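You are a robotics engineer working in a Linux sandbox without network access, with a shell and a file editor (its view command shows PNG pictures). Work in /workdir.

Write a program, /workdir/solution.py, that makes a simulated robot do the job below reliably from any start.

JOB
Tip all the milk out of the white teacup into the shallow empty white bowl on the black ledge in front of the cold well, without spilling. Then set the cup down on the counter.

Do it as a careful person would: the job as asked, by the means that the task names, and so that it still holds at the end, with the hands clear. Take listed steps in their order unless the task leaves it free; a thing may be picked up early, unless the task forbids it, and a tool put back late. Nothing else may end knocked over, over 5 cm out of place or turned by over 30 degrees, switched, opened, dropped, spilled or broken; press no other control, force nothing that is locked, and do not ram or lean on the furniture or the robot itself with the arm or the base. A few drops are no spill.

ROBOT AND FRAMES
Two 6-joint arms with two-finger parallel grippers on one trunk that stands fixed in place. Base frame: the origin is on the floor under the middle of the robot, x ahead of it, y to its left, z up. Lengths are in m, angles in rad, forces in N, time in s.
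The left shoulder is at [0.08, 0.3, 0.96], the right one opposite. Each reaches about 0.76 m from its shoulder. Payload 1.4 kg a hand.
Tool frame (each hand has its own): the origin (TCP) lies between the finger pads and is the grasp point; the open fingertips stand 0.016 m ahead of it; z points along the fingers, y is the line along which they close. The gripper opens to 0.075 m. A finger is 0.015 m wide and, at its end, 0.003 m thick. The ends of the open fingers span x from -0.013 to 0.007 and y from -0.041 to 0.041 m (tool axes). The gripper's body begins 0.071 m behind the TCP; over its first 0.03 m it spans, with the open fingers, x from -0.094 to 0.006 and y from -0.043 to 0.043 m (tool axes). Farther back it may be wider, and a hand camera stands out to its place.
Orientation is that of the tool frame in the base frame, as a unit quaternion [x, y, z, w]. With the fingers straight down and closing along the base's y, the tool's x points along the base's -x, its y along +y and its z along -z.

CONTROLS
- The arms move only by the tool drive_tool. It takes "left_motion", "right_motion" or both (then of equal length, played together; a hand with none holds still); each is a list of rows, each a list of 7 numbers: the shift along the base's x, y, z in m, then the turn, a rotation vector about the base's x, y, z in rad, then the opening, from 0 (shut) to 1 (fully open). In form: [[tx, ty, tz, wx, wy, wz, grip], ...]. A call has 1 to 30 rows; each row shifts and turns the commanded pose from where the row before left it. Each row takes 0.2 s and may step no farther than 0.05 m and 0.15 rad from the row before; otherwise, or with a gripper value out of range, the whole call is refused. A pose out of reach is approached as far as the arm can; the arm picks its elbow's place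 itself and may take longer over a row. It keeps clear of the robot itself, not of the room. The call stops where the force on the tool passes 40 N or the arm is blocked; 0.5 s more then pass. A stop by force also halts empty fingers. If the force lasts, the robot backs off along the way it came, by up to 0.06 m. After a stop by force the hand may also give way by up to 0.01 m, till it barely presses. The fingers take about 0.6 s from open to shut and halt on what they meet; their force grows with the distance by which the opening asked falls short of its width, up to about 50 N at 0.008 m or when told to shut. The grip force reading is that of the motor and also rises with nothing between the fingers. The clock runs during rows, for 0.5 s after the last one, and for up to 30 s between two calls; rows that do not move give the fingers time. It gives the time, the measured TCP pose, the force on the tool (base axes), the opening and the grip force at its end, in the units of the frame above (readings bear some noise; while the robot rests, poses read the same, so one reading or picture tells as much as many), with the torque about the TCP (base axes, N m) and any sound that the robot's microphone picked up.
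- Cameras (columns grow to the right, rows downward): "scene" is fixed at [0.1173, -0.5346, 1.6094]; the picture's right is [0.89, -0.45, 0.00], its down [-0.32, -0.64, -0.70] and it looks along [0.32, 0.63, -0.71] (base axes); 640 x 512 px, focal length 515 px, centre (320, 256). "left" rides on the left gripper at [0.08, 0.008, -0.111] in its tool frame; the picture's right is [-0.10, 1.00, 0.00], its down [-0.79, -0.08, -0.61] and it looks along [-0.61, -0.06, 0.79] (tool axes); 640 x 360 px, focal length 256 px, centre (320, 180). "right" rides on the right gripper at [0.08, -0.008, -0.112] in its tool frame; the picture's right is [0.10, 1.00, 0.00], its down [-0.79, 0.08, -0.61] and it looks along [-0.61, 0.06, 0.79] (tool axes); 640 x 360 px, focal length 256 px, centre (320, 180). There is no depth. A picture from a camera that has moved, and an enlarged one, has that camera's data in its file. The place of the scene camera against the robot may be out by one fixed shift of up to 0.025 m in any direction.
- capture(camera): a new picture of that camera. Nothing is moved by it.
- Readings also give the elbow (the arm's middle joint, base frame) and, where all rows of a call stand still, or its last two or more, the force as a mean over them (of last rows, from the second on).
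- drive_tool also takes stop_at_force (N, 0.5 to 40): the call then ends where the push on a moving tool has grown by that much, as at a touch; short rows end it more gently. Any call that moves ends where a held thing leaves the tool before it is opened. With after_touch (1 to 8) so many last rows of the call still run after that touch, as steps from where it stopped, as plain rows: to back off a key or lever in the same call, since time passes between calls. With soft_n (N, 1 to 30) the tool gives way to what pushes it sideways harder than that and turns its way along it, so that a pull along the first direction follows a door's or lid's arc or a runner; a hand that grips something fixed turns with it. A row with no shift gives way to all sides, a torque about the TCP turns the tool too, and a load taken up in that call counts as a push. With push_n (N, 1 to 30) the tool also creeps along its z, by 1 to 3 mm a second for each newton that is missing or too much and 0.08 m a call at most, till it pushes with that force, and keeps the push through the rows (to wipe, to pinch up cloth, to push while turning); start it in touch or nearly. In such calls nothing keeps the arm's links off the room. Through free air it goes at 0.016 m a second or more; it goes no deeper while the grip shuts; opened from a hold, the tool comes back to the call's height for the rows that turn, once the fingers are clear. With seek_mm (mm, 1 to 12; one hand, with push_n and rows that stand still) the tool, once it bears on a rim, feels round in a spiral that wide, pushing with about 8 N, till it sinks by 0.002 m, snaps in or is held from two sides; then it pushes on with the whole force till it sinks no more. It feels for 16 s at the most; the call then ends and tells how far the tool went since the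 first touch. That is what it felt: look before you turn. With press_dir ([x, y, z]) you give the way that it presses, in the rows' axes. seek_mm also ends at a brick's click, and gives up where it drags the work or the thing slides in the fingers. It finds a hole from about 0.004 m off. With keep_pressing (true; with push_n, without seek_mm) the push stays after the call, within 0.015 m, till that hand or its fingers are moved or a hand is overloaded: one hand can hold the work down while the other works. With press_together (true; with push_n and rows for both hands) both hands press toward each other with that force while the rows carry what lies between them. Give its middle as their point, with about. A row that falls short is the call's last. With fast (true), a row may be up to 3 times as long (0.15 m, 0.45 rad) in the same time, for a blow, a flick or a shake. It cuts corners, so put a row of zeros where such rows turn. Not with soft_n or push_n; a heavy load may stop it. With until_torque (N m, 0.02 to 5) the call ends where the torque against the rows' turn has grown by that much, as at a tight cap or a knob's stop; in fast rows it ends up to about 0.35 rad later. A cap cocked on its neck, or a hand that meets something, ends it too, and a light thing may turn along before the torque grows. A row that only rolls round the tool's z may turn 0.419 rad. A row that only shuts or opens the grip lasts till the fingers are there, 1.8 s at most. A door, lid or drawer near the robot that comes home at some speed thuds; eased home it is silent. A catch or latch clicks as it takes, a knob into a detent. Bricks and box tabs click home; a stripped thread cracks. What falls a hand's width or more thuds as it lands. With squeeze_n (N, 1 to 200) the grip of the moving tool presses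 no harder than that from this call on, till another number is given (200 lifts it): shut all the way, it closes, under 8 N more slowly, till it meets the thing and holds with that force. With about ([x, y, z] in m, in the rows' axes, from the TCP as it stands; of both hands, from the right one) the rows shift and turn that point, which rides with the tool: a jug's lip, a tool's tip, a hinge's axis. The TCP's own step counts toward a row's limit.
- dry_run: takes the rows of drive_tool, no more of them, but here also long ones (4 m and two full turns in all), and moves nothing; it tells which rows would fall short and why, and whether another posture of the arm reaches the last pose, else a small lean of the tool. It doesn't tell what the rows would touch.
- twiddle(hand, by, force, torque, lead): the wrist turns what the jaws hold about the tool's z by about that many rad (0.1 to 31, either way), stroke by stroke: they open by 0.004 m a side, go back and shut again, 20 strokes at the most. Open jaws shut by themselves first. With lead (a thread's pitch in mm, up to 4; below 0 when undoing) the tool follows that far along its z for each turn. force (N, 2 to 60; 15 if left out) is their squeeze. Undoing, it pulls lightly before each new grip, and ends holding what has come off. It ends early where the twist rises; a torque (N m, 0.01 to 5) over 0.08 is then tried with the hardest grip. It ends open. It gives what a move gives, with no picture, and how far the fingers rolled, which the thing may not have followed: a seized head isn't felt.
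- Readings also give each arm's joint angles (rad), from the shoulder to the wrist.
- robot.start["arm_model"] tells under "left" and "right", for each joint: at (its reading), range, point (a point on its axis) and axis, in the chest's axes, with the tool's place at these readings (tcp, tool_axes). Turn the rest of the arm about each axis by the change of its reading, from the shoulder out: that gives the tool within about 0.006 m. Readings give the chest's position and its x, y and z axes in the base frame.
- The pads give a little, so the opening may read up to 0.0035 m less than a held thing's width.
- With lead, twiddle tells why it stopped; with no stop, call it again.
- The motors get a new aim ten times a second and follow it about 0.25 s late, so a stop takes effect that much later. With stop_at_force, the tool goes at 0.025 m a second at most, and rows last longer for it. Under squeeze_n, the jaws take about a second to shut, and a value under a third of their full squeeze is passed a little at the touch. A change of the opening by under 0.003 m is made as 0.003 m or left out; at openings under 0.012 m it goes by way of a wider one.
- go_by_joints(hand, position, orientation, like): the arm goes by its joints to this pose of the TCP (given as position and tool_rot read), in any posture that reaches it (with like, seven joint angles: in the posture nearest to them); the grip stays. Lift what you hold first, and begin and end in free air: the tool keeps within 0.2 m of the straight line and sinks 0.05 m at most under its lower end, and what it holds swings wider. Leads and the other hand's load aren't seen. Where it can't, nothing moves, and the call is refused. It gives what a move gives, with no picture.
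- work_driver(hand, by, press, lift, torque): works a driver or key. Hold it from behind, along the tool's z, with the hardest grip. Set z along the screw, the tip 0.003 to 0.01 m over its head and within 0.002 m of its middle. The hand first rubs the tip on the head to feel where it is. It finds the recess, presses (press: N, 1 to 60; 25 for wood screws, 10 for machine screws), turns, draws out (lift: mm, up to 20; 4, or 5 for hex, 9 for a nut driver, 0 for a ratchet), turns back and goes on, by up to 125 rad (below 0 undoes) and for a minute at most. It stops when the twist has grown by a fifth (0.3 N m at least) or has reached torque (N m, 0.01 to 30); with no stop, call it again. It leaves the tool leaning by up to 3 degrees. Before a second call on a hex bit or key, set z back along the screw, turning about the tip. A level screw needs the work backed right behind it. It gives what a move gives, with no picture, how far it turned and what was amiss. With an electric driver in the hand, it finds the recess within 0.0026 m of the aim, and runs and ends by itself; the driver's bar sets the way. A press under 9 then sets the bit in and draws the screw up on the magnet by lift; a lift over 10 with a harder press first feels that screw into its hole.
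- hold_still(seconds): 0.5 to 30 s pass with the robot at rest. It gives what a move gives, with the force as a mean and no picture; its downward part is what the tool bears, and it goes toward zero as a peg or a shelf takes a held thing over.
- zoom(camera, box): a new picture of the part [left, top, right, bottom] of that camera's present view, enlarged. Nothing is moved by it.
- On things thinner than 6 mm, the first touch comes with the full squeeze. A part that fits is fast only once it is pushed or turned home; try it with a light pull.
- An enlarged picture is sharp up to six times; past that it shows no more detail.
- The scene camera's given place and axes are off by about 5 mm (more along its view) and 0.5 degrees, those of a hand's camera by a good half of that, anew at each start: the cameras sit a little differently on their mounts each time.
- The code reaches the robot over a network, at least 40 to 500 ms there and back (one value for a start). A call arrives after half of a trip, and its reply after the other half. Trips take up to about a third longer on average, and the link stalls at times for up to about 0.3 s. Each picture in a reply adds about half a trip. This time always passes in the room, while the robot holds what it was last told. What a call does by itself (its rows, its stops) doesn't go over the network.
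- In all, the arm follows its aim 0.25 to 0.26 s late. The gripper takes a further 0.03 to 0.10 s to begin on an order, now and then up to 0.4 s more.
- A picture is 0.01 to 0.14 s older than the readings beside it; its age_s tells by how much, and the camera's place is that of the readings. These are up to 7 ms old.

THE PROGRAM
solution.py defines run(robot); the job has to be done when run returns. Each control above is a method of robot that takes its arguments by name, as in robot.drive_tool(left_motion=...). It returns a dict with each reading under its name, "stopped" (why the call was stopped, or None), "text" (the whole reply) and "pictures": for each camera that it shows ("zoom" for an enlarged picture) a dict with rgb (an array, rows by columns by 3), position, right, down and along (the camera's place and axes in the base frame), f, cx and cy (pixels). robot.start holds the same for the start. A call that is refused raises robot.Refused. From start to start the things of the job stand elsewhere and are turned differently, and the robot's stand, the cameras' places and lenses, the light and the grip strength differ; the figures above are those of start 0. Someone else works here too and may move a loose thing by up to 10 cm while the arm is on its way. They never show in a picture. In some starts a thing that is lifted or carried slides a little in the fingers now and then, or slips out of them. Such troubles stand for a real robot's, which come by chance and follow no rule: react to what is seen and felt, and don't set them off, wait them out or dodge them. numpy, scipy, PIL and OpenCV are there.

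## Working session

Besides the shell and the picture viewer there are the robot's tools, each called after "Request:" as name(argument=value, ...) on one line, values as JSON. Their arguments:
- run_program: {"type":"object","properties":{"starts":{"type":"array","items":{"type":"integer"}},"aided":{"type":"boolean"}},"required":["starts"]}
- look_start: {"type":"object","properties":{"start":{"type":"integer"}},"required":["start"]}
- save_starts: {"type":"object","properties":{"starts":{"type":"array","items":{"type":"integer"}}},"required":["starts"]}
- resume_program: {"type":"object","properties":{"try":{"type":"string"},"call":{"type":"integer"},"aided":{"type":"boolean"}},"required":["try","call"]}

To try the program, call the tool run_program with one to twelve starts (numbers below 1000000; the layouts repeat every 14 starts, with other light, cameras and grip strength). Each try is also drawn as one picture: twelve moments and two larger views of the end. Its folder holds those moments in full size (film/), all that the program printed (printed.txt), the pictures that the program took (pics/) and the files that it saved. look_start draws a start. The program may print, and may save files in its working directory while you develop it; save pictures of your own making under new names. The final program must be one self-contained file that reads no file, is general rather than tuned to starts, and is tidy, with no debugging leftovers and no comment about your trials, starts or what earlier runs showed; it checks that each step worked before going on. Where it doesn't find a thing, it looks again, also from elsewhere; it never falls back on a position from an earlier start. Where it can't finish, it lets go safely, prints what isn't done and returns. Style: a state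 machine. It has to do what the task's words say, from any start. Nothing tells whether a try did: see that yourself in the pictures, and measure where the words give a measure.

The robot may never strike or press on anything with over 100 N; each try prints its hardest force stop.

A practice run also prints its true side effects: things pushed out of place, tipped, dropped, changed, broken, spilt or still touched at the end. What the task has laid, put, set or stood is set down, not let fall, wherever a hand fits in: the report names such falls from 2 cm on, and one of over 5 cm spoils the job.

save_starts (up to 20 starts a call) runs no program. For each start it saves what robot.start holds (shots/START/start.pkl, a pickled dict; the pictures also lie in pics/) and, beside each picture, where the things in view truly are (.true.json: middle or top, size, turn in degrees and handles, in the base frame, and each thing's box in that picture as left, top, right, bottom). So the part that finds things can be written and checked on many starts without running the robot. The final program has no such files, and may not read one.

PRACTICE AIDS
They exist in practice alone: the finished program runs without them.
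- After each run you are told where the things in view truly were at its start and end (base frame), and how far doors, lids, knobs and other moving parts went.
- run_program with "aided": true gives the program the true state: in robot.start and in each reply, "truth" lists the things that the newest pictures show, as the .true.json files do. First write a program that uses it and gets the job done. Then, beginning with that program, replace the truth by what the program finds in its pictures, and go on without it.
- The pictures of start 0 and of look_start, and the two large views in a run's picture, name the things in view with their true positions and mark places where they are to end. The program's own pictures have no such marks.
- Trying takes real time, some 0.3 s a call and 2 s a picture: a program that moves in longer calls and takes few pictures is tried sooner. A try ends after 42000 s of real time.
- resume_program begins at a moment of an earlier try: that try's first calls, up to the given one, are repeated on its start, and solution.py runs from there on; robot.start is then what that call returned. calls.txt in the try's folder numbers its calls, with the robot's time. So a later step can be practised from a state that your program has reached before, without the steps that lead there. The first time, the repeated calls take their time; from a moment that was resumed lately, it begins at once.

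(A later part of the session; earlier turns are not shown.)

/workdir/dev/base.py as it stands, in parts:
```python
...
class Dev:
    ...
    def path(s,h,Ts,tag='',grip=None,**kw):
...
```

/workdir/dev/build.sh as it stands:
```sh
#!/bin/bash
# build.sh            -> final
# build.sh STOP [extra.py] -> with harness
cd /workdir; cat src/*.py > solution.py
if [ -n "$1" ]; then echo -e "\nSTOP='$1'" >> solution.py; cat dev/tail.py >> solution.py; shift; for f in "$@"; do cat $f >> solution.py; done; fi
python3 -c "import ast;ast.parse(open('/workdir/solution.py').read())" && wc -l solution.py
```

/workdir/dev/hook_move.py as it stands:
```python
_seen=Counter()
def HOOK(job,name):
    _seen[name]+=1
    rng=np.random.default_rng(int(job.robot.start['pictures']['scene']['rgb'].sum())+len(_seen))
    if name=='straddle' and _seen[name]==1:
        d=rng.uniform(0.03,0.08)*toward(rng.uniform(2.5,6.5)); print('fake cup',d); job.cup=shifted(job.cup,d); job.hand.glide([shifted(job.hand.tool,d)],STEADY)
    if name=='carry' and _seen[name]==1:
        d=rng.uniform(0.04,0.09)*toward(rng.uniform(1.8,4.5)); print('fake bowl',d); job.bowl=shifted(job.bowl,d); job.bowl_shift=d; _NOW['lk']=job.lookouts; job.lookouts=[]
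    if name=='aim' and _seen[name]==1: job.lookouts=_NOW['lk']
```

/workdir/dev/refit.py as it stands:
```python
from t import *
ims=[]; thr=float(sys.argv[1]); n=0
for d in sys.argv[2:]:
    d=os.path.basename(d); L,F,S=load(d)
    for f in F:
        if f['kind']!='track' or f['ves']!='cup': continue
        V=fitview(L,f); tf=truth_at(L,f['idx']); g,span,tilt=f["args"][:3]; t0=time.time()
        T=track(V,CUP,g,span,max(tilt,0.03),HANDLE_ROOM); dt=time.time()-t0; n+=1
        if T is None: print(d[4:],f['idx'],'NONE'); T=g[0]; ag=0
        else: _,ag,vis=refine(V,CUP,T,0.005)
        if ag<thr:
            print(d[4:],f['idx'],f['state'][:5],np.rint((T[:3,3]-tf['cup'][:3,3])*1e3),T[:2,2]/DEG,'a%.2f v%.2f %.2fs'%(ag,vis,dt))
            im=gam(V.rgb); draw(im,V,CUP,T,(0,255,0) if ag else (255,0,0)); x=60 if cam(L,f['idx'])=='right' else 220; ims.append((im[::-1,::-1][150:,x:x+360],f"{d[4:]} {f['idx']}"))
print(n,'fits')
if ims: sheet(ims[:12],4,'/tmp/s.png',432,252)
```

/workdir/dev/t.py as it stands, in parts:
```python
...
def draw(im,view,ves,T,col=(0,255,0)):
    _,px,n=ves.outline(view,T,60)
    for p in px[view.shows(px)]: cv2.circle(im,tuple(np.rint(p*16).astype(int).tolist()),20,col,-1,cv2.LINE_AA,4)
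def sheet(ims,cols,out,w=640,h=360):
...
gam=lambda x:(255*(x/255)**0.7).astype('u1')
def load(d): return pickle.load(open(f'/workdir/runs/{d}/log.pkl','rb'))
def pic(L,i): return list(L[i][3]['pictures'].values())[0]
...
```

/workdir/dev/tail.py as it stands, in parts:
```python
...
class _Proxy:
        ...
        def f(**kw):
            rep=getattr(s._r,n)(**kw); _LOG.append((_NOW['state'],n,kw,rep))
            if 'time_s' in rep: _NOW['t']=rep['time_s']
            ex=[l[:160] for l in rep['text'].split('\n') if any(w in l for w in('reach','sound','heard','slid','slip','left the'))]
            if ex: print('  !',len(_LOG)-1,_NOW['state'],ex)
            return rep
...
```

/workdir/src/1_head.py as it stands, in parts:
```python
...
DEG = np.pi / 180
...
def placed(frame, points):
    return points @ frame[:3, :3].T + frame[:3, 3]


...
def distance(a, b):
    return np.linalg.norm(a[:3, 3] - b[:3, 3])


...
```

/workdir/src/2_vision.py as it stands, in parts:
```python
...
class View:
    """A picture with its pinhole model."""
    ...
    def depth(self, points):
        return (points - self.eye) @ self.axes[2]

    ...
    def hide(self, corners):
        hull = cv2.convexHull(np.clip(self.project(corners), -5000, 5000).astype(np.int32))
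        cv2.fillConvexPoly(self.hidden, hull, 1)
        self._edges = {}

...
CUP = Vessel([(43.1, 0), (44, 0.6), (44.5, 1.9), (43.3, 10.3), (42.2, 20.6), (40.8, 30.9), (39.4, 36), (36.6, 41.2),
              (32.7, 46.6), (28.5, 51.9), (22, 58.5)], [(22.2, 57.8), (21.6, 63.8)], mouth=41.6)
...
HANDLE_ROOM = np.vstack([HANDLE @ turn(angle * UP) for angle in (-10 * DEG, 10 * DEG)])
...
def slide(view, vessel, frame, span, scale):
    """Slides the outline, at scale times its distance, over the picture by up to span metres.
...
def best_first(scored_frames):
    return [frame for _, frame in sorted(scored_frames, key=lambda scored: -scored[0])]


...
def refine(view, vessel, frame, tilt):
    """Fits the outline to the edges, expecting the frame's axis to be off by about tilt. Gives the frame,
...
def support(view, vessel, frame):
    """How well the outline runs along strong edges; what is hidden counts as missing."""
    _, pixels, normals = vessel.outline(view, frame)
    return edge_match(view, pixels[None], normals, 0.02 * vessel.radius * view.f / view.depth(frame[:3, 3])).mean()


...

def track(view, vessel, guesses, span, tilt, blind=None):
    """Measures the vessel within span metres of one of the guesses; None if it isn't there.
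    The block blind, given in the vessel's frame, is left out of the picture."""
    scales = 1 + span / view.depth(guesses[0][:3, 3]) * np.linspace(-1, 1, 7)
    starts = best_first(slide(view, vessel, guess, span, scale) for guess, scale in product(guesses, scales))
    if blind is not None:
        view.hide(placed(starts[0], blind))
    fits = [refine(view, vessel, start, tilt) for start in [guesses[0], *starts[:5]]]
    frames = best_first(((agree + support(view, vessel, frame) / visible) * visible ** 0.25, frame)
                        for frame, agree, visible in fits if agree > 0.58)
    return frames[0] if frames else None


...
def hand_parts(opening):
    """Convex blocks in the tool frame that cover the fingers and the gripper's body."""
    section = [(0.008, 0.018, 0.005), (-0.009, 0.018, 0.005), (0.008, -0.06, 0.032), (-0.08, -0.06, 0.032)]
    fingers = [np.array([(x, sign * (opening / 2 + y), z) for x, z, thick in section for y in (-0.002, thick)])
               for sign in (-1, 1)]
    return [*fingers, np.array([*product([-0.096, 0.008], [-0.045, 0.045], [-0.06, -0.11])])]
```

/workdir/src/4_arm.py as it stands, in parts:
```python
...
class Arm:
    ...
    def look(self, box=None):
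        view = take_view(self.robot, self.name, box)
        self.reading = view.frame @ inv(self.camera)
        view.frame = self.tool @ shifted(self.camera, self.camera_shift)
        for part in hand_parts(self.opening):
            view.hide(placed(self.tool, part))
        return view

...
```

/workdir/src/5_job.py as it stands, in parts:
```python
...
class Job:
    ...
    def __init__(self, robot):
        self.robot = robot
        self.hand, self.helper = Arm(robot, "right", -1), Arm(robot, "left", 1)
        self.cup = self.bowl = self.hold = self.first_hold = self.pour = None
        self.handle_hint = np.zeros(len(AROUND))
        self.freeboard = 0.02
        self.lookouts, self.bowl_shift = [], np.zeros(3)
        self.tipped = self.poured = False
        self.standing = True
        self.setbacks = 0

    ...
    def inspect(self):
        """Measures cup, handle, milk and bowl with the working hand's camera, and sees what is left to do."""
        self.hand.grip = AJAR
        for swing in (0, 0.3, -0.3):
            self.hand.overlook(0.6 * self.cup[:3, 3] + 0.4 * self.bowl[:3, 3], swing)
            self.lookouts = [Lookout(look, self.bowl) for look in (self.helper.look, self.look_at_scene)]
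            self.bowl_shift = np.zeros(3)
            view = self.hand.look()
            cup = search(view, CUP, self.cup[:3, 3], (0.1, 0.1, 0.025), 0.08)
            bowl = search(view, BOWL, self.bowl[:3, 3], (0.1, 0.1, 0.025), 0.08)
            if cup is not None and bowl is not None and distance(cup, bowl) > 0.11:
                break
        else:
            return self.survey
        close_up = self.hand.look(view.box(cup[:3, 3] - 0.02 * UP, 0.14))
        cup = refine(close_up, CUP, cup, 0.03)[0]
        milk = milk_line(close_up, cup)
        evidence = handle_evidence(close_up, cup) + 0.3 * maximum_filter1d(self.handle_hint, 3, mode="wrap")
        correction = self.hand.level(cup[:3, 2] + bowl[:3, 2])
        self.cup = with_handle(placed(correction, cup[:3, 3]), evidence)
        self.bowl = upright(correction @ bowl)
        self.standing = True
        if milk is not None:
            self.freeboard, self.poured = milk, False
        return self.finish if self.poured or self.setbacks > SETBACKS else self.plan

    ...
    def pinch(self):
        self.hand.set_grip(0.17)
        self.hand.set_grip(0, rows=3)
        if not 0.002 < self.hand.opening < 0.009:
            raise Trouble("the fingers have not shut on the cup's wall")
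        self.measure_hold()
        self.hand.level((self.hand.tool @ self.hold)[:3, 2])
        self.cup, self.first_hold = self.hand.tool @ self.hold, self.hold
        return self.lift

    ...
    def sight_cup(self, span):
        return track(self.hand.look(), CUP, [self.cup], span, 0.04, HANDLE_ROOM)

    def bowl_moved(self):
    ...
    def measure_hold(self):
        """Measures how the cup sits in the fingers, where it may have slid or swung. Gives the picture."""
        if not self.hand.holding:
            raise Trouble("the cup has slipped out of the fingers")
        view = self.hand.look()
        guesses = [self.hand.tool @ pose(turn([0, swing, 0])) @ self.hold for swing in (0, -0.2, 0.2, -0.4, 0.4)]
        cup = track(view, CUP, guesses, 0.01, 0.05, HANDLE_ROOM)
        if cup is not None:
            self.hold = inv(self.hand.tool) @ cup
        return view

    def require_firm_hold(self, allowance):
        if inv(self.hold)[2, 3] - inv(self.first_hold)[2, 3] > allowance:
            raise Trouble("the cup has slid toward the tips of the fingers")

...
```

View /tmp/s.png

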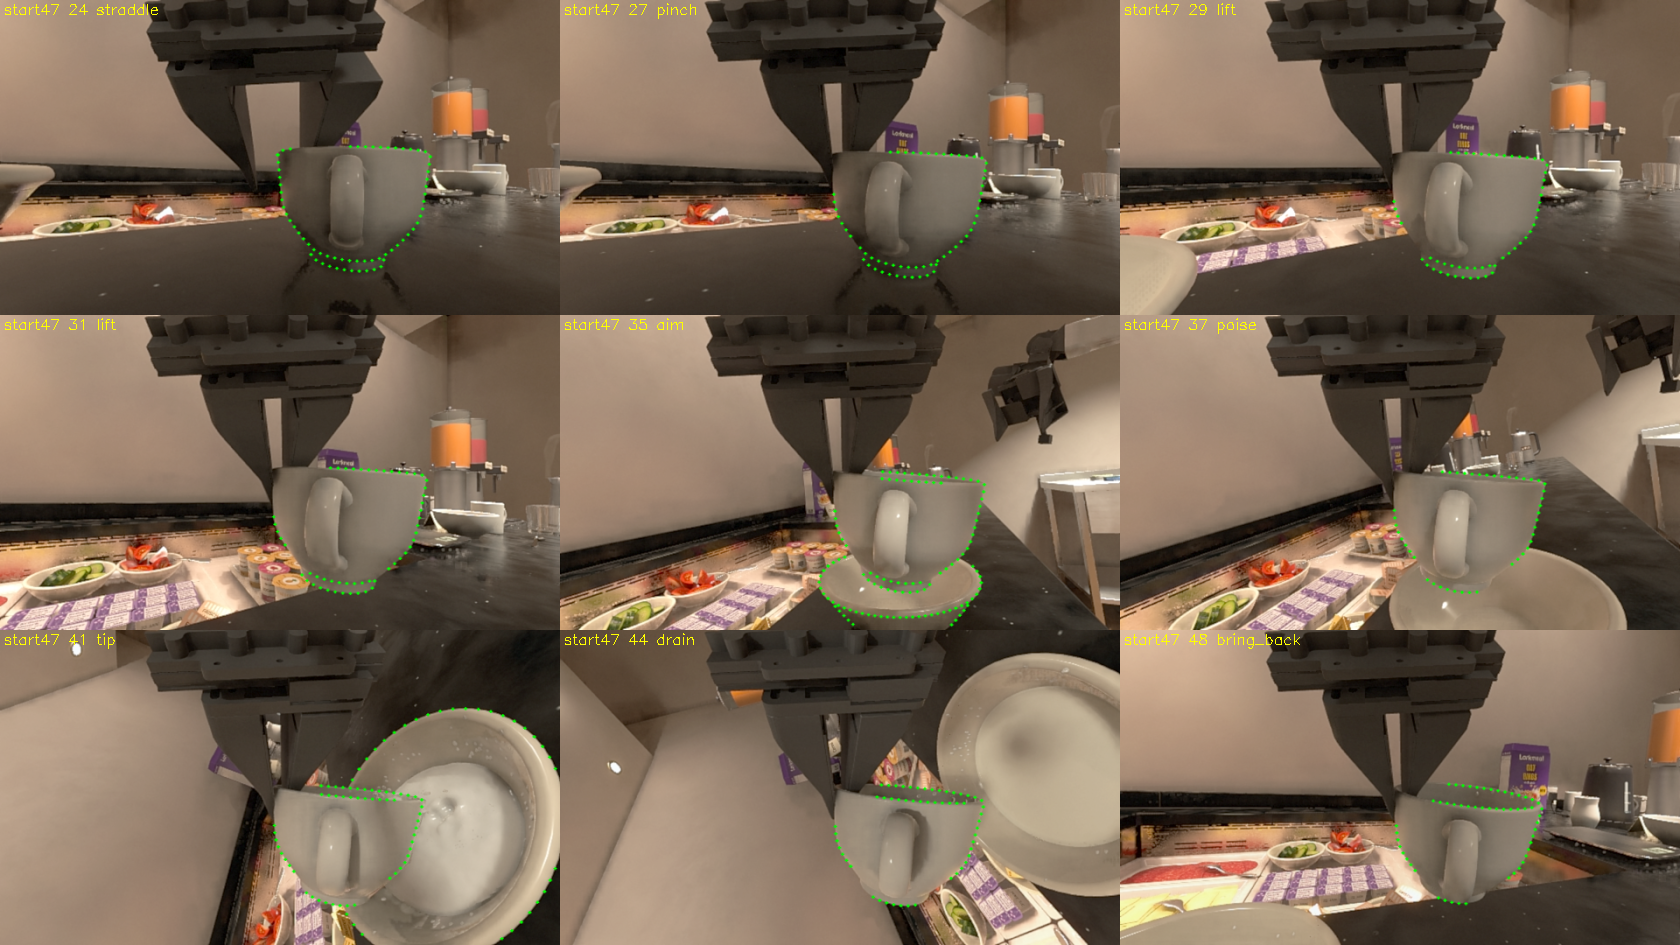

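```bash
cd /workdir/dev && cat > a.py <<'EOF'
from t import *
ims=[]
for d,idx in (('013_start51',27),('013_start51',29),('012_start45',40),('012_start45',37),('011_start41',48),('011_start41',41)):
    L,F,S=load(d); f=[f for f in F if f['idx']==idx and f['ves']=='cup'][0]; h=S[-1][3]['hand']
    for span in (0.01,0.016):
        V=View(pic(L,idx)); V.frame=f['frame']
        for part in hand_parts(0.005): V.hide(placed(f['tool'],part))
        t0=time.time(); T=track(V,CUP,f['args'][0],span,0.05,HANDLE_ROOM); H=inv(f['tool'])@T
        print(d,idx,span,H[:3,3]*1e3,np.arcsin(H[:3,2])/DEG,'depth %.1f'%(inv(H)[2,3]*1e3),'a%.2f v%.2f'%refine(V,CUP,T,0.01)[1:],'%.2fs'%(time.time()-t0))
        im=gam(V.rgb); draw(im,V,CUP,T); x=80 if h=='right' else 300; ims.append((im[::-1,::-1][140:,x:x+280],f'{d} {idx} {span}'))
sheet(ims,4,'/tmp/s.png',420,330)
EOF
python3 a.py
```

```text
013_start51 27 0.01 [ -4.7 -40.9  -0.1] [-56.1  -5.9 -33.3] depth -8.2 a0.73 v0.57 0.13s
013_start51 27 0.016 [ -4.7 -40.9  -0.1] [-56.1  -5.9 -33.3] depth -8.2 a0.73 v0.58 0.13s
013_start51 29 0.01 [  5.  -41.5  -0.2] [-49.1  -9.7 -39.3] depth -3.3 a0.71 v0.76 0.13s
013_start51 29 0.016 [  2.6 -41.6  10. ] [-53.8  -8.5 -34.9] depth 1.6 a0.86 v0.67 0.14s
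012_start45 40 0.01 [-2.  39.8  4.1] [-47.8   4.2 -41.8] depth -1.7 a0.66 v0.67 0.13s
012_start45 40 0.016 [-3.5 41.4  6.2] [-53.8   7.9 -35.1] depth -4.9 a0.85 v0.63 0.14s
012_start45 37 0.01 [-1.7 38.7 -0.5] [-49.5   6.8 -39.7] depth -6.2 a0.73 v0.65 0.12s
012_start45 37 0.016 [-1.7 38.7 -0.6] [-49.5   6.9 -39.7] depth -6.3 a0.73 v0.64 0.13s
011_start41 48 0.01 [-0.5 41.3  4.5] [-51.9   3.7 -37.8] depth -0.2 a0.72 v0.88 0.13s
011_start41 48 0.016 [-0.5 41.3  4.5] [-51.9   3.7 -37.8] depth -0.3 a0.72 v0.88 0.14s
011_start41 41 0.01 [-1.7 41.3  2.5] [-60.8   5.8 -28.6] depth -4.5 a0.73 v0.85 0.12s
011_start41 41 0.016 [-1.7 41.3  2.5] [-60.8   5.8 -28.6] depth -4.5 a0.73 v0.85 0.13s
```

View /tmp/s.png

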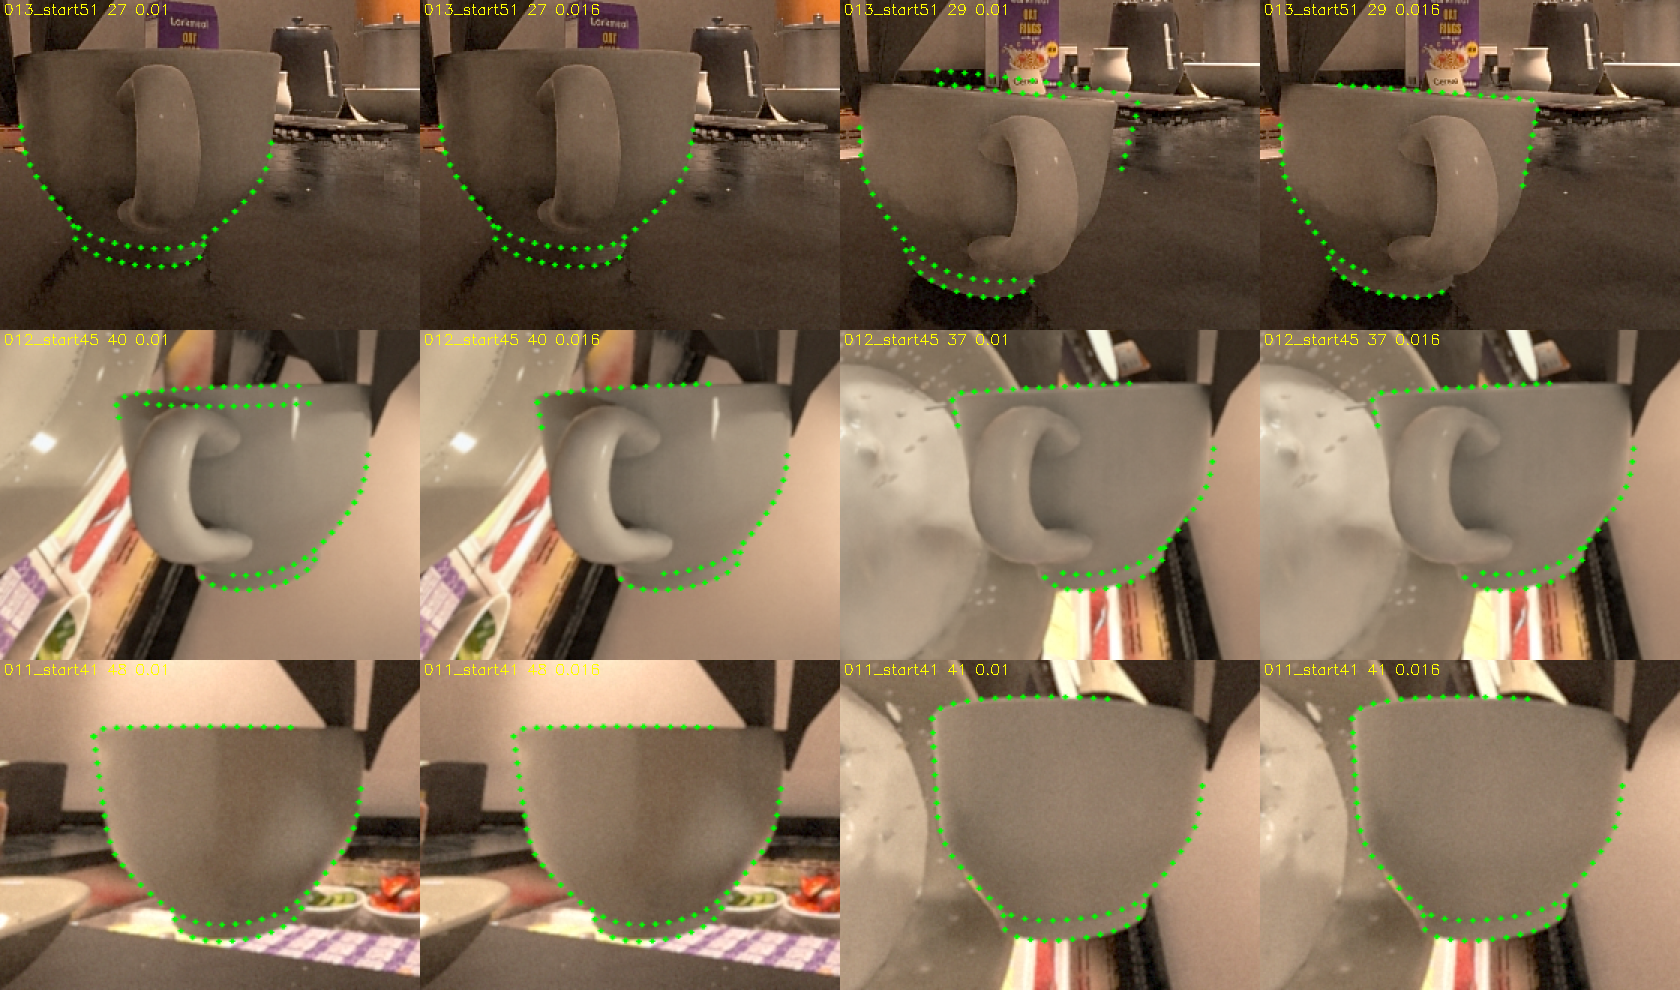

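```bash
cd /workdir/dev && cat > a.py <<'EOF'
from t import *
def trk(view,guesses,span,tilt,mode,n):
    scales = 1 + span / view.depth(guesses[0][:3, 3]) * np.linspace(-1, 1, 7)
    if mode=='g': view.hide(placed(guesses[0],HANDLE_ROOM))
    starts = best_first(slide(view, CUP, guess, span, scale) for guess, scale in product(guesses, scales))
    if mode=='s': view.hide(placed(starts[0],HANDLE_ROOM))
    fits = [refine(view, CUP, start, tilt) for start in [guesses[0], *starts[:n]]]
    frames = best_first(((agree + support(view, CUP, frame) / visible) * visible ** 0.25, frame) for frame, agree, visible in fits if agree > 0.58)
    return frames[0] if frames else None
VAR=[('s',5),('g',5),('g',10),('n',10)]; R={v:[] for v in VAR}; A={v:[] for v in VAR}
for d in sorted(glob.glob('../runs/01[123]*')):
    d=os.path.basename(d); L,F,S=load(d); h=S[-1][3]['hand']; prev={}
    for f in F:
        if f['ves']!='cup' or f['kind']!='track' or f['state'] in('survey','inspect','withdraw'): continue
        op=[L[k][3][h+'_opening'] for k in range(f['idx']) if h+'_opening' in L[k][3]][-1]
        for v in VAR:
            V=View(pic(L,f['idx'])); V.frame=f['frame']
            for part in hand_parts(op): V.hide(placed(f['tool'],part))
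            g,span,tilt=f['args'][:3]
            T=trk(V,g,0.016 if op<0.01 else span,tilt,*v)
            if T is None: print('NONE',d,f['idx'],v); continue
            if op>0.01: A[v].append([distance(T,f['res'])*1e3,refine(V,CUP,T,0.01)[1]]); continue
            H=inv(f['tool'])@T; x=np.array([inv(H)[2,3]*1e3,np.arctan2(-H[0,2],-H[2,2])/DEG])
            if v in prev and abs(prev[v][1]-op)<0.00025: R[v].append(x-prev[v][0])
            prev[v]=x,op
np.set_printoptions(precision=2)
for v in VAR: r=np.abs(R[v]); a=np.array(A[v]); print(v,len(r),np.sqrt((r**2).mean(0)),r.max(0),'approach',len(a),a.mean(0),a[:,0].max().round(1),a[:,1].min().round(2))
EOF
python3 a.py
```

```text
('s', 5) 72 [0.52 1.34] [1.3  4.48] approach 57 [0.   0.89] 0.0 0.7
('g', 5) 72 [0.56 1.43] [1.8  4.53] approach 57 [0.1  0.89] 2.1 0.73
('g', 10) 72 [0.56 1.45] [1.46 4.53] approach 57 [0.1  0.89] 2.1 0.73
('n', 10) 72 [0.67 1.55] [2.54 5.21] approach 57 [0.26 0.86] 2.1 0.67
```

```bash
cd /workdir && python3 - <<'EOF'
import sys; sys.path.append('dev'); from sub import sub
sub('src/2_vision.py',
('''def track(view, vessel, guesses, span, tilt, blind=None):
    """Measures the vessel within span metres of one of the guesses; None if it isn't there.
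    The block blind, given in the vessel's frame, is left out of the picture."""
''','''def track(view, vessel, guesses, span, tilt):
    """Measures the vessel within span metres of one of the guesses; None if it isn't there."""
'''),
('''    if blind is not None:
        view.hide(placed(starts[0], blind))
''',''),("*starts[:5]]","*starts[:4 + len(guesses)]]"))
sub('src/5_job.py',
('''        return track(self.hand.look(), CUP, [self.cup], span, 0.04, HANDLE_ROOM)
''','''        view = self.hand.look()
        view.hide(placed(self.cup, HANDLE_ROOM))
        return track(view, CUP, [self.cup], span, 0.04)
'''),
('''        cup = track(view, CUP, guesses, 0.01, 0.05, HANDLE_ROOM)
''','''        view.hide(placed(guesses[0], HANDLE_ROOM))
        cup = track(view, CUP, guesses, 0.016, 0.05)
'''),
('''        if inv(self.hold)[2, 3] - inv(self.first_hold)[2, 3] > allowance:
''','''        """A slide is seen, and felt too: the fingers shut farther as less of the curved wall lies between them."""
        seen, felt = inv(self.hold)[2, 3] - inv(self.first_hold)[2, 3], 3.3 * (self.first_opening - self.hand.opening)
        if max(seen, felt) > allowance:
'''),
('''        self.cup, self.first_hold = self.hand.tool @ self.hold, self.hold
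''','''        self.cup = self.hand.tool @ self.hold
        self.first_hold, self.first_opening = self.hold, self.hand.opening
'''),
('''self.hold = self.first_hold = self.pour = None
''','''self.hold = self.pour = None
        self.first_hold = self.first_opening = None
'''))
sub('dev/refit.py',(",HANDLE_ROOM)",")"))
EOF
dev/build.sh none dev/hook_move.py
```

```text
1078 solution.py
```

Request:
run_program(starts=[48,50,52,53], aided=true)

```text
start 48: the program ran to its end; ended at 156 s after 82 calls; force stops 0; side effects: none; picture: runs/014_start48/film.png
truly, at the start (base frame, m): teacup middle [0.47, -0.205, 0.928], turned 173.0 degrees; spare bowl middle [0.541, -0.052, 0.922], turned 123.0 degrees; fridge switch middle [0.349, -0.26, 0.79], turned to 10.0 degrees (shut -10.0, open 10.0); fridge thermostat middle [0.331, -0.344, 0.787], turned to -25.0 degrees (shut -75.0, open 75.0); cooling switch middle [0.412, 0.256, 0.79], turned to 10.0 degrees (shut -10.0, open 10.0); canopy light switch middle [0.421, 0.33, 0.79], turned to 10.0 degrees (shut -10.0, open 10.0); cold well thermostat middle [0.394, 0.172, 0.787], turned to -25.0 degrees (shut -75.0, open 75.0); foil lid middle [0.682, -0.242, 0.825], its own corners [[0.654, -0.242, 0.826], [0.688, -0.271, 0.834], [0.711, -0.241, 0.823], [0.677, -0.214, 0.817]], 100% lying open; cream cheese portion middle [0.687, -0.215, 0.787], turned -138.0 degrees; foil lid middle [0.692, -0.216, 0.793], its own corners [[0.7, -0.188, 0.79], [0.671, -0.212, 0.815], [0.685, -0.244, 0.796], [0.712, -0.219, 0.773]], 90% lying open; foil lid middle [0.707, -0.202, 0.829], its own corners [[0.683, -0.2, 0.813], [0.696, -0.218, 0.853], [0.732, -0.204, 0.844], [0.717, -0.186, 0.806]], 64%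 lying open; cream cheese portion middle [0.709, -0.208, 0.824], turned -50.0 degrees; foil lid middle [0.712, -0.242, 0.825], its own corners [[0.7, -0.256, 0.847], [0.728, -0.221, 0.842], [0.725, -0.229, 0.803], [0.697, -0.262, 0.81]], 21% lying open; foil lid middle [0.709, -0.211, 0.809], its own corners [[0.68, -0.213, 0.808], [0.715, -0.237, 0.826], [0.738, -0.209, 0.809], [0.703, -0.188, 0.793]], 100% lying open; foil lid middle [0.71, -0.172, 0.823], its own corners [[0.692, -0.15, 0.816], [0.692, -0.196, 0.813], [0.728, -0.193, 0.829], [0.726, -0.15, 0.831]], 100% lying open; cream cheese portion middle [0.718, -0.247, 0.825], turned 50.0 degrees
truly, at the end (base frame, m): teacup middle [0.472, -0.202, 0.928], turned 167.0 degrees; spare bowl middle [0.541, -0.052, 0.922], turned 123.0 degrees; fridge switch middle [0.349, -0.26, 0.79], turned to 10.0 degrees (shut -10.0, open 10.0); fridge thermostat middle [0.331, -0.344, 0.787], turned to -25.0 degrees (shut -75.0, open 75.0); foil lid middle [0.682, -0.242, 0.825], its own corners [[0.654, -0.242, 0.826], [0.688, -0.271, 0.834], [0.711, -0.241, 0.823], [0.677, -0.214, 0.817]], 100% lying open; foil lid middle [0.712, -0.242, 0.825], its own corners [[0.7, -0.256, 0.847], [0.728, -0.221, 0.842], [0.725, -0.229, 0.803], [0.697, -0.262, 0.81]], 21% lying open; foil lid middle [0.707, -0.202, 0.829], its own corners [[0.683, -0.2, 0.813], [0.696, -0.218, 0.853], [0.732, -0.204, 0.844], [0.717, -0.186, 0.806]], 64% lying open; cream cheese portion middle [0.718, -0.247, 0.825], turned 50.0 degrees; cream cheese portion middle [0.709, -0.208, 0.824], turned -50.0 degrees; foil lid middle [0.73, -0.267, 0.819], its own corners [[0.71, -0.25, 0.806], [0.71, -0.287, 0.832], [0.749, -0.284, 0.831], [0.748, -0.248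, 0.806]], 98% lying open; foil lid middle [0.692, -0.216, 0.793], its own corners [[0.7, -0.188, 0.79], [0.671, -0.212, 0.815], [0.685, -0.244, 0.796], [0.712, -0.219, 0.773]], 90% lying open; foil lid middle [0.709, -0.211, 0.809], its own corners [[0.68, -0.213, 0.808], [0.715, -0.237, 0.826], [0.738, -0.209, 0.809], [0.703, -0.188, 0.793]], 100% lying open; foil lid middle [0.71, -0.172, 0.823], its own corners [[0.692, -0.15, 0.816], [0.692, -0.196, 0.813], [0.728, -0.193, 0.829], [0.726, -0.15, 0.831]], 100% lying open; cream cheese portion middle [0.687, -0.215, 0.787], turned -138.0 degrees; foil lid middle [0.744, -0.221, 0.823], its own corners [[0.751, -0.193, 0.822], [0.727, -0.222, 0.797], [0.737, -0.249, 0.824], [0.76, -0.22, 0.847]], 69% lying open; foil lid middle [0.716, -0.24, 0.79], its own corners [[0.737, -0.228, 0.775], [0.692, -0.227, 0.774], [0.694, -0.252, 0.805], [0.738, -0.251, 0.804]], 77% lying open
truly, parts that move: fridge switch turns from -10 (shut) to 10 (open) degrees: 10 at the start, 10 to 10 on the way, 10 at the end; fridge thermostat turns from -75 (shut) to 75 (open) degrees: -25 at the start, -25 to -25 on the way, -25 at the end; cooling switch turns from -10 (shut) to 10 (open) degrees: 10 at the start, 10 to 10 on the way, 10 at the end; canopy light switch turns from -10 (shut) to 10 (open) degrees: 10 at the start, 10 to 10 on the way, 10 at the end; cold well thermostat turns from -75 (shut) to 75 (open) degrees: -25 at the start, -25 to -25 on the way, -25 at the end
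fake cup [ 0.059124   -0.02881205  0.        ]
fake bowl [-0.02787467 -0.05408138  0.        ]
Done: the milk is in the bowl, the cup is set down.
surv0 choo1 insp7 plan14 hove14 stra20 with24 insp25 plan32 hove32 stra38 pinc41 lift44 carr48 aim49 carr50 aim52 pois54 tip57 drai59 righ62 brin63 brin66 set_67 rele71 with72 insp73 fini80

start 50: the program ran to its end; ended at 109 s after 82 calls; force stops 0; side effects: none; picture: runs/014_start50/film.png
truly, at the start (base frame, m): teacup middle [0.588, -0.083, 0.937], turned 3.0 degrees; spare bowl middle [0.56, 0.084, 0.931], turned 135.0 degrees; cold well thermostat middle [0.382, 0.275, 0.796], turned to -25.0 degrees (shut -75.0, open 75.0); fridge thermostat middle [0.374, -0.245, 0.796], turned to -25.0 degrees (shut -75.0, open 75.0); cooling switch middle [0.39, 0.36, 0.799], turned to 10.0 degrees (shut -10.0, open 10.0); canopy light switch middle [0.391, 0.435, 0.799], turned to 10.0 degrees (shut -10.0, open 10.0); fridge switch middle [0.383, -0.16, 0.799], turned to 10.0 degrees (shut -10.0, open 10.0); serving fork middle [0.733, 0.236, 0.79], turned -107.0 degrees
truly, at the end (base frame, m): teacup middle [0.587, -0.083, 0.937], turned 8.0 degrees; spare bowl middle [0.56, 0.084, 0.931], turned 135.0 degrees; serving fork middle [0.733, 0.236, 0.79], turned -107.0 degrees
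truly, parts that move: cold well thermostat turns from -75 (shut) to 75 (open) degrees: -25 at the start, -25 to -25 on the way, -25 at the end; fridge thermostat turns from -75 (shut) to 75 (open) degrees: -25 at the start, -25 to -25 on the way, -25 at the end; cooling switch turns from -10 (shut) to 10 (open) degrees: 10 at the start, 10 to 10 on the way, 10 at the end; canopy light switch turns from -10 (shut) to 10 (open) degrees: 10 at the start, 10 to 10 on the way, 10 at the end; fridge switch turns from -10 (shut) to 10 (open) degrees: 10 at the start, 10 to 10 on the way, 10 at the end
fake cup [-0.04459578 -0.0273305   0.        ]
fake bowl [-0.03092263 -0.07209382  0.        ]
Done: the milk is in the bowl, the cup is set down.
surv0 choo1 insp7 plan14 hove14 stra20 with23 insp24 plan31 hove31 stra37 pinc41 lift44 carr48 aim49 carr50 aim52 pois54 tip57 drai59 righ62 brin63 brin66 set_67 rele71 with72 insp73 fini80

start 52: the program ran to its end; ended at 119 s after 91 calls; force stops 0; side effects: teacup tipped; spilled 79 ml or g; something was spilt; picture: runs/014_start52/film.png
truly, at the start (base frame, m): teacup middle [0.596, -0.066, 0.932], turned 78.0 degrees; spare bowl middle [0.636, 0.107, 0.926], turned 104.0 degrees; fridge thermostat middle [0.443, -0.256, 0.791], turned to -25.0 degrees (shut -75.0, open 75.0); cold well thermostat middle [0.427, 0.264, 0.791], turned to -25.0 degrees (shut -75.0, open 75.0); cooling switch middle [0.432, 0.349, 0.794], turned to 10.0 degrees (shut -10.0, open 10.0); fridge switch middle [0.448, -0.17, 0.794], turned to 10.0 degrees (shut -10.0, open 10.0); foil lid middle [0.775, -0.101, 0.829], its own corners [[0.746, -0.106, 0.83], [0.785, -0.129, 0.837], [0.803, -0.096, 0.827],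 [0.765, -0.075, 0.821]], 100% lying open
truly, at the end (base frame, m): teacup middle [0.714, 0.034, 0.929], turned 35.0 degrees; spare bowl middle [0.636, 0.108, 0.926], turned 104.0 degrees; cooling switch middle [0.432, 0.349, 0.794], turned to 10.0 degrees (shut -10.0, open 10.0); cold well thermostat middle [0.427, 0.264, 0.791], turned to -25.0 degrees (shut -75.0, open 75.0); fridge thermostat middle [0.443, -0.256, 0.791], turned to -25.0 degrees (shut -75.0, open 75.0)
truly, parts that move: fridge thermostat turns from -75 (shut) to 75 (open) degrees: -25 at the start, -25 to -25 on the way, -25 at the end; cold well thermostat turns from -75 (shut) to 75 (open) degrees: -25 at the start, -25 to -25 on the way, -25 at the end; cooling switch turns from -10 (shut) to 10 (open) degrees: 10 at the start, 10 to 10 on the way, 10 at the end; fridge switch turns from -10 (shut) to 10 (open) degrees: 10 at the start, 10 to 10 on the way, 10 at the end; canopy light switch turns from -10 (shut) to 10 (open) degrees: 10 at the start, 10 to 10 on the way, 10 at the end
fake cup [ 0.05891668 -0.03924508  0.        ]
fake bowl [-0.07161835  0.04094115  0.        ]
  ! 51 carry ['stopped in row 10 (right hand): the held thing left the tool; the commanded pose is now the measured one']
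Setback in carry: the right arm was stopped (stopped in row 10 (right hand): the held thing left the tool; the commanded pose is now the measured one).
The cup is not to be seen from anywhere.
Not done: the milk is not all in the bowl and the cup is not seen standing on the counter.
surv0 choo1 insp7 plan14 hove14 stra20 with25 insp26 plan33 hove33 stra39 pinc43 lift46 carr50 rele51 with52 insp53 surv71 fini89

start 53: the program ran to its end; ended at 117 s after 83 calls; force stops 0; side effects: none; picture: runs/014_start53/film.png
truly, at the start (base frame, m): teacup middle [0.51, -0.208, 0.939], turned -84.0 degrees; spare bowl middle [0.477, -0.013, 0.933], turned -66.0 degrees; fridge thermostat middle [0.358, -0.327, 0.798], turned to -25.0 degrees (shut -75.0, open 75.0); fridge switch middle [0.373, -0.243, 0.801], turned to 10.0 degrees (shut -10.0, open 10.0); cooling switch middle [0.425, 0.274, 0.801], turned to 10.0 degrees (shut -10.0, open 10.0); canopy light switch middle [0.432, 0.349, 0.801], turned to 10.0 degrees (shut -10.0, open 10.0); foil lid middle [0.707, -0.217, 0.836], its own corners [[0.678, -0.218, 0.838], [0.713, -0.246, 0.845], [0.735, -0.216, 0.834], [0.7, -0.19, 0.828]], 100% lying open; foil lid middle [0.716, -0.191, 0.804], its own corners [[0.722, -0.164, 0.801], [0.694, -0.188, 0.827], [0.709, -0.219, 0.808], [0.736, -0.194, 0.784]], 90% lying open; foil lid middle [0.73, -0.177, 0.84], its own corners [[0.706, -0.175, 0.825], [0.72, -0.193, 0.864], [0.755, -0.178, 0.855], [0.74, -0.161, 0.818]], 64% lying open; cream cheese portion middle [0.732, -0.183, 0.836], turned -49.0 degrees; foil lid middle [0.733, -0.186, 0.82], its own corners [[0.704, -0.189, 0.819], [0.739, -0.212, 0.837], [0.761, -0.183, 0.82],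 [0.726, -0.163, 0.805]], 100% lying open
truly, at the end (base frame, m): teacup middle [0.508, -0.211, 0.939], turned -81.0 degrees; spare bowl middle [0.477, -0.013, 0.933], turned -66.0 degrees; fridge switch middle [0.373, -0.243, 0.801], turned to 10.0 degrees (shut -10.0, open 10.0); fridge thermostat middle [0.358, -0.327, 0.798], turned to -25.0 degrees (shut -75.0, open 75.0); foil lid middle [0.707, -0.217, 0.836], its own corners [[0.678, -0.218, 0.838], [0.713, -0.246, 0.845], [0.735, -0.216, 0.834], [0.7, -0.19, 0.828]], 100% lying open; foil lid middle [0.73, -0.177, 0.84], its own corners [[0.706, -0.175, 0.825], [0.72, -0.193, 0.864], [0.755, -0.178, 0.855], [0.74, -0.161, 0.818]], 64% lying open; cream cheese portion middle [0.732, -0.183, 0.836], turned -49.0 degrees; foil lid middle [0.716, -0.191, 0.804], its own corners [[0.722, -0.164, 0.801], [0.694, -0.188, 0.827], [0.709, -0.219, 0.808], [0.736, -0.194, 0.784]], 90% lying open; side plate middle [0.595, 0.659, 0.949], turned -101.0 degrees; foil lid middle [0.733, -0.186, 0.82], its own corners [[0.704, -0.189, 0.819], [0.739, -0.212, 0.837], [0.761, -0.183, 0.82], [0.726, -0.163, 0.805]], 100% lying open; side plate middle [0.595, 0.659, 0.943], turned -106.0 degrees; foil lid middle [0.732, -0.147, 0.834], its own corners [[0.714, -0.126, 0.827], [0.715, -0.171, 0.825], [0.751, -0.168, 0.841], [0.748, -0.124, 0.843]], 100% lying open; side plate middle [0.595, 0.659, 0.937], turned -94.0 degrees; side plate middle [0.595, 0.659, 0.931], turned -93.0 degrees; side plate middle [0.595, 0.659, 0.925], turned -100.0 degrees
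truly, parts that move: fridge thermostat turns from -75 (shut) to 75 (open) degrees: -25 at the start, -25 to -25 on the way, -25 at the end; fridge switch turns from -10 (shut) to 10 (open) degrees: 10 at the start, 10 to 10 on the way, 10 at the end; cooling switch turns from -10 (shut) to 10 (open) degrees: 10 at the start, 10 to 10 on the way, 10 at the end; canopy light switch turns from -10 (shut) to 10 (open) degrees: 10 at the start, 10 to 10 on the way, 10 at the end; cold well thermostat turns from -75 (shut) to 75 (open) degrees: -25 at the start, -25 to -25 on the way, -25 at the end
fake cup [-0.03745396 -0.0176613   0.        ]
fake bowl [-0.03470614 -0.02927995  0.        ]
Done: the milk is in the bowl, the cup is set down.
surv0 choo1 insp7 plan14 hove14 stra20 with23 insp24 plan31 hove31 stra37 pinc41 lift44 carr48 aim50 carr51 aim53 pois55 tip58 drai60 righ63 brin64 brin68 set_69 rele72 with73 insp74 fini81
```

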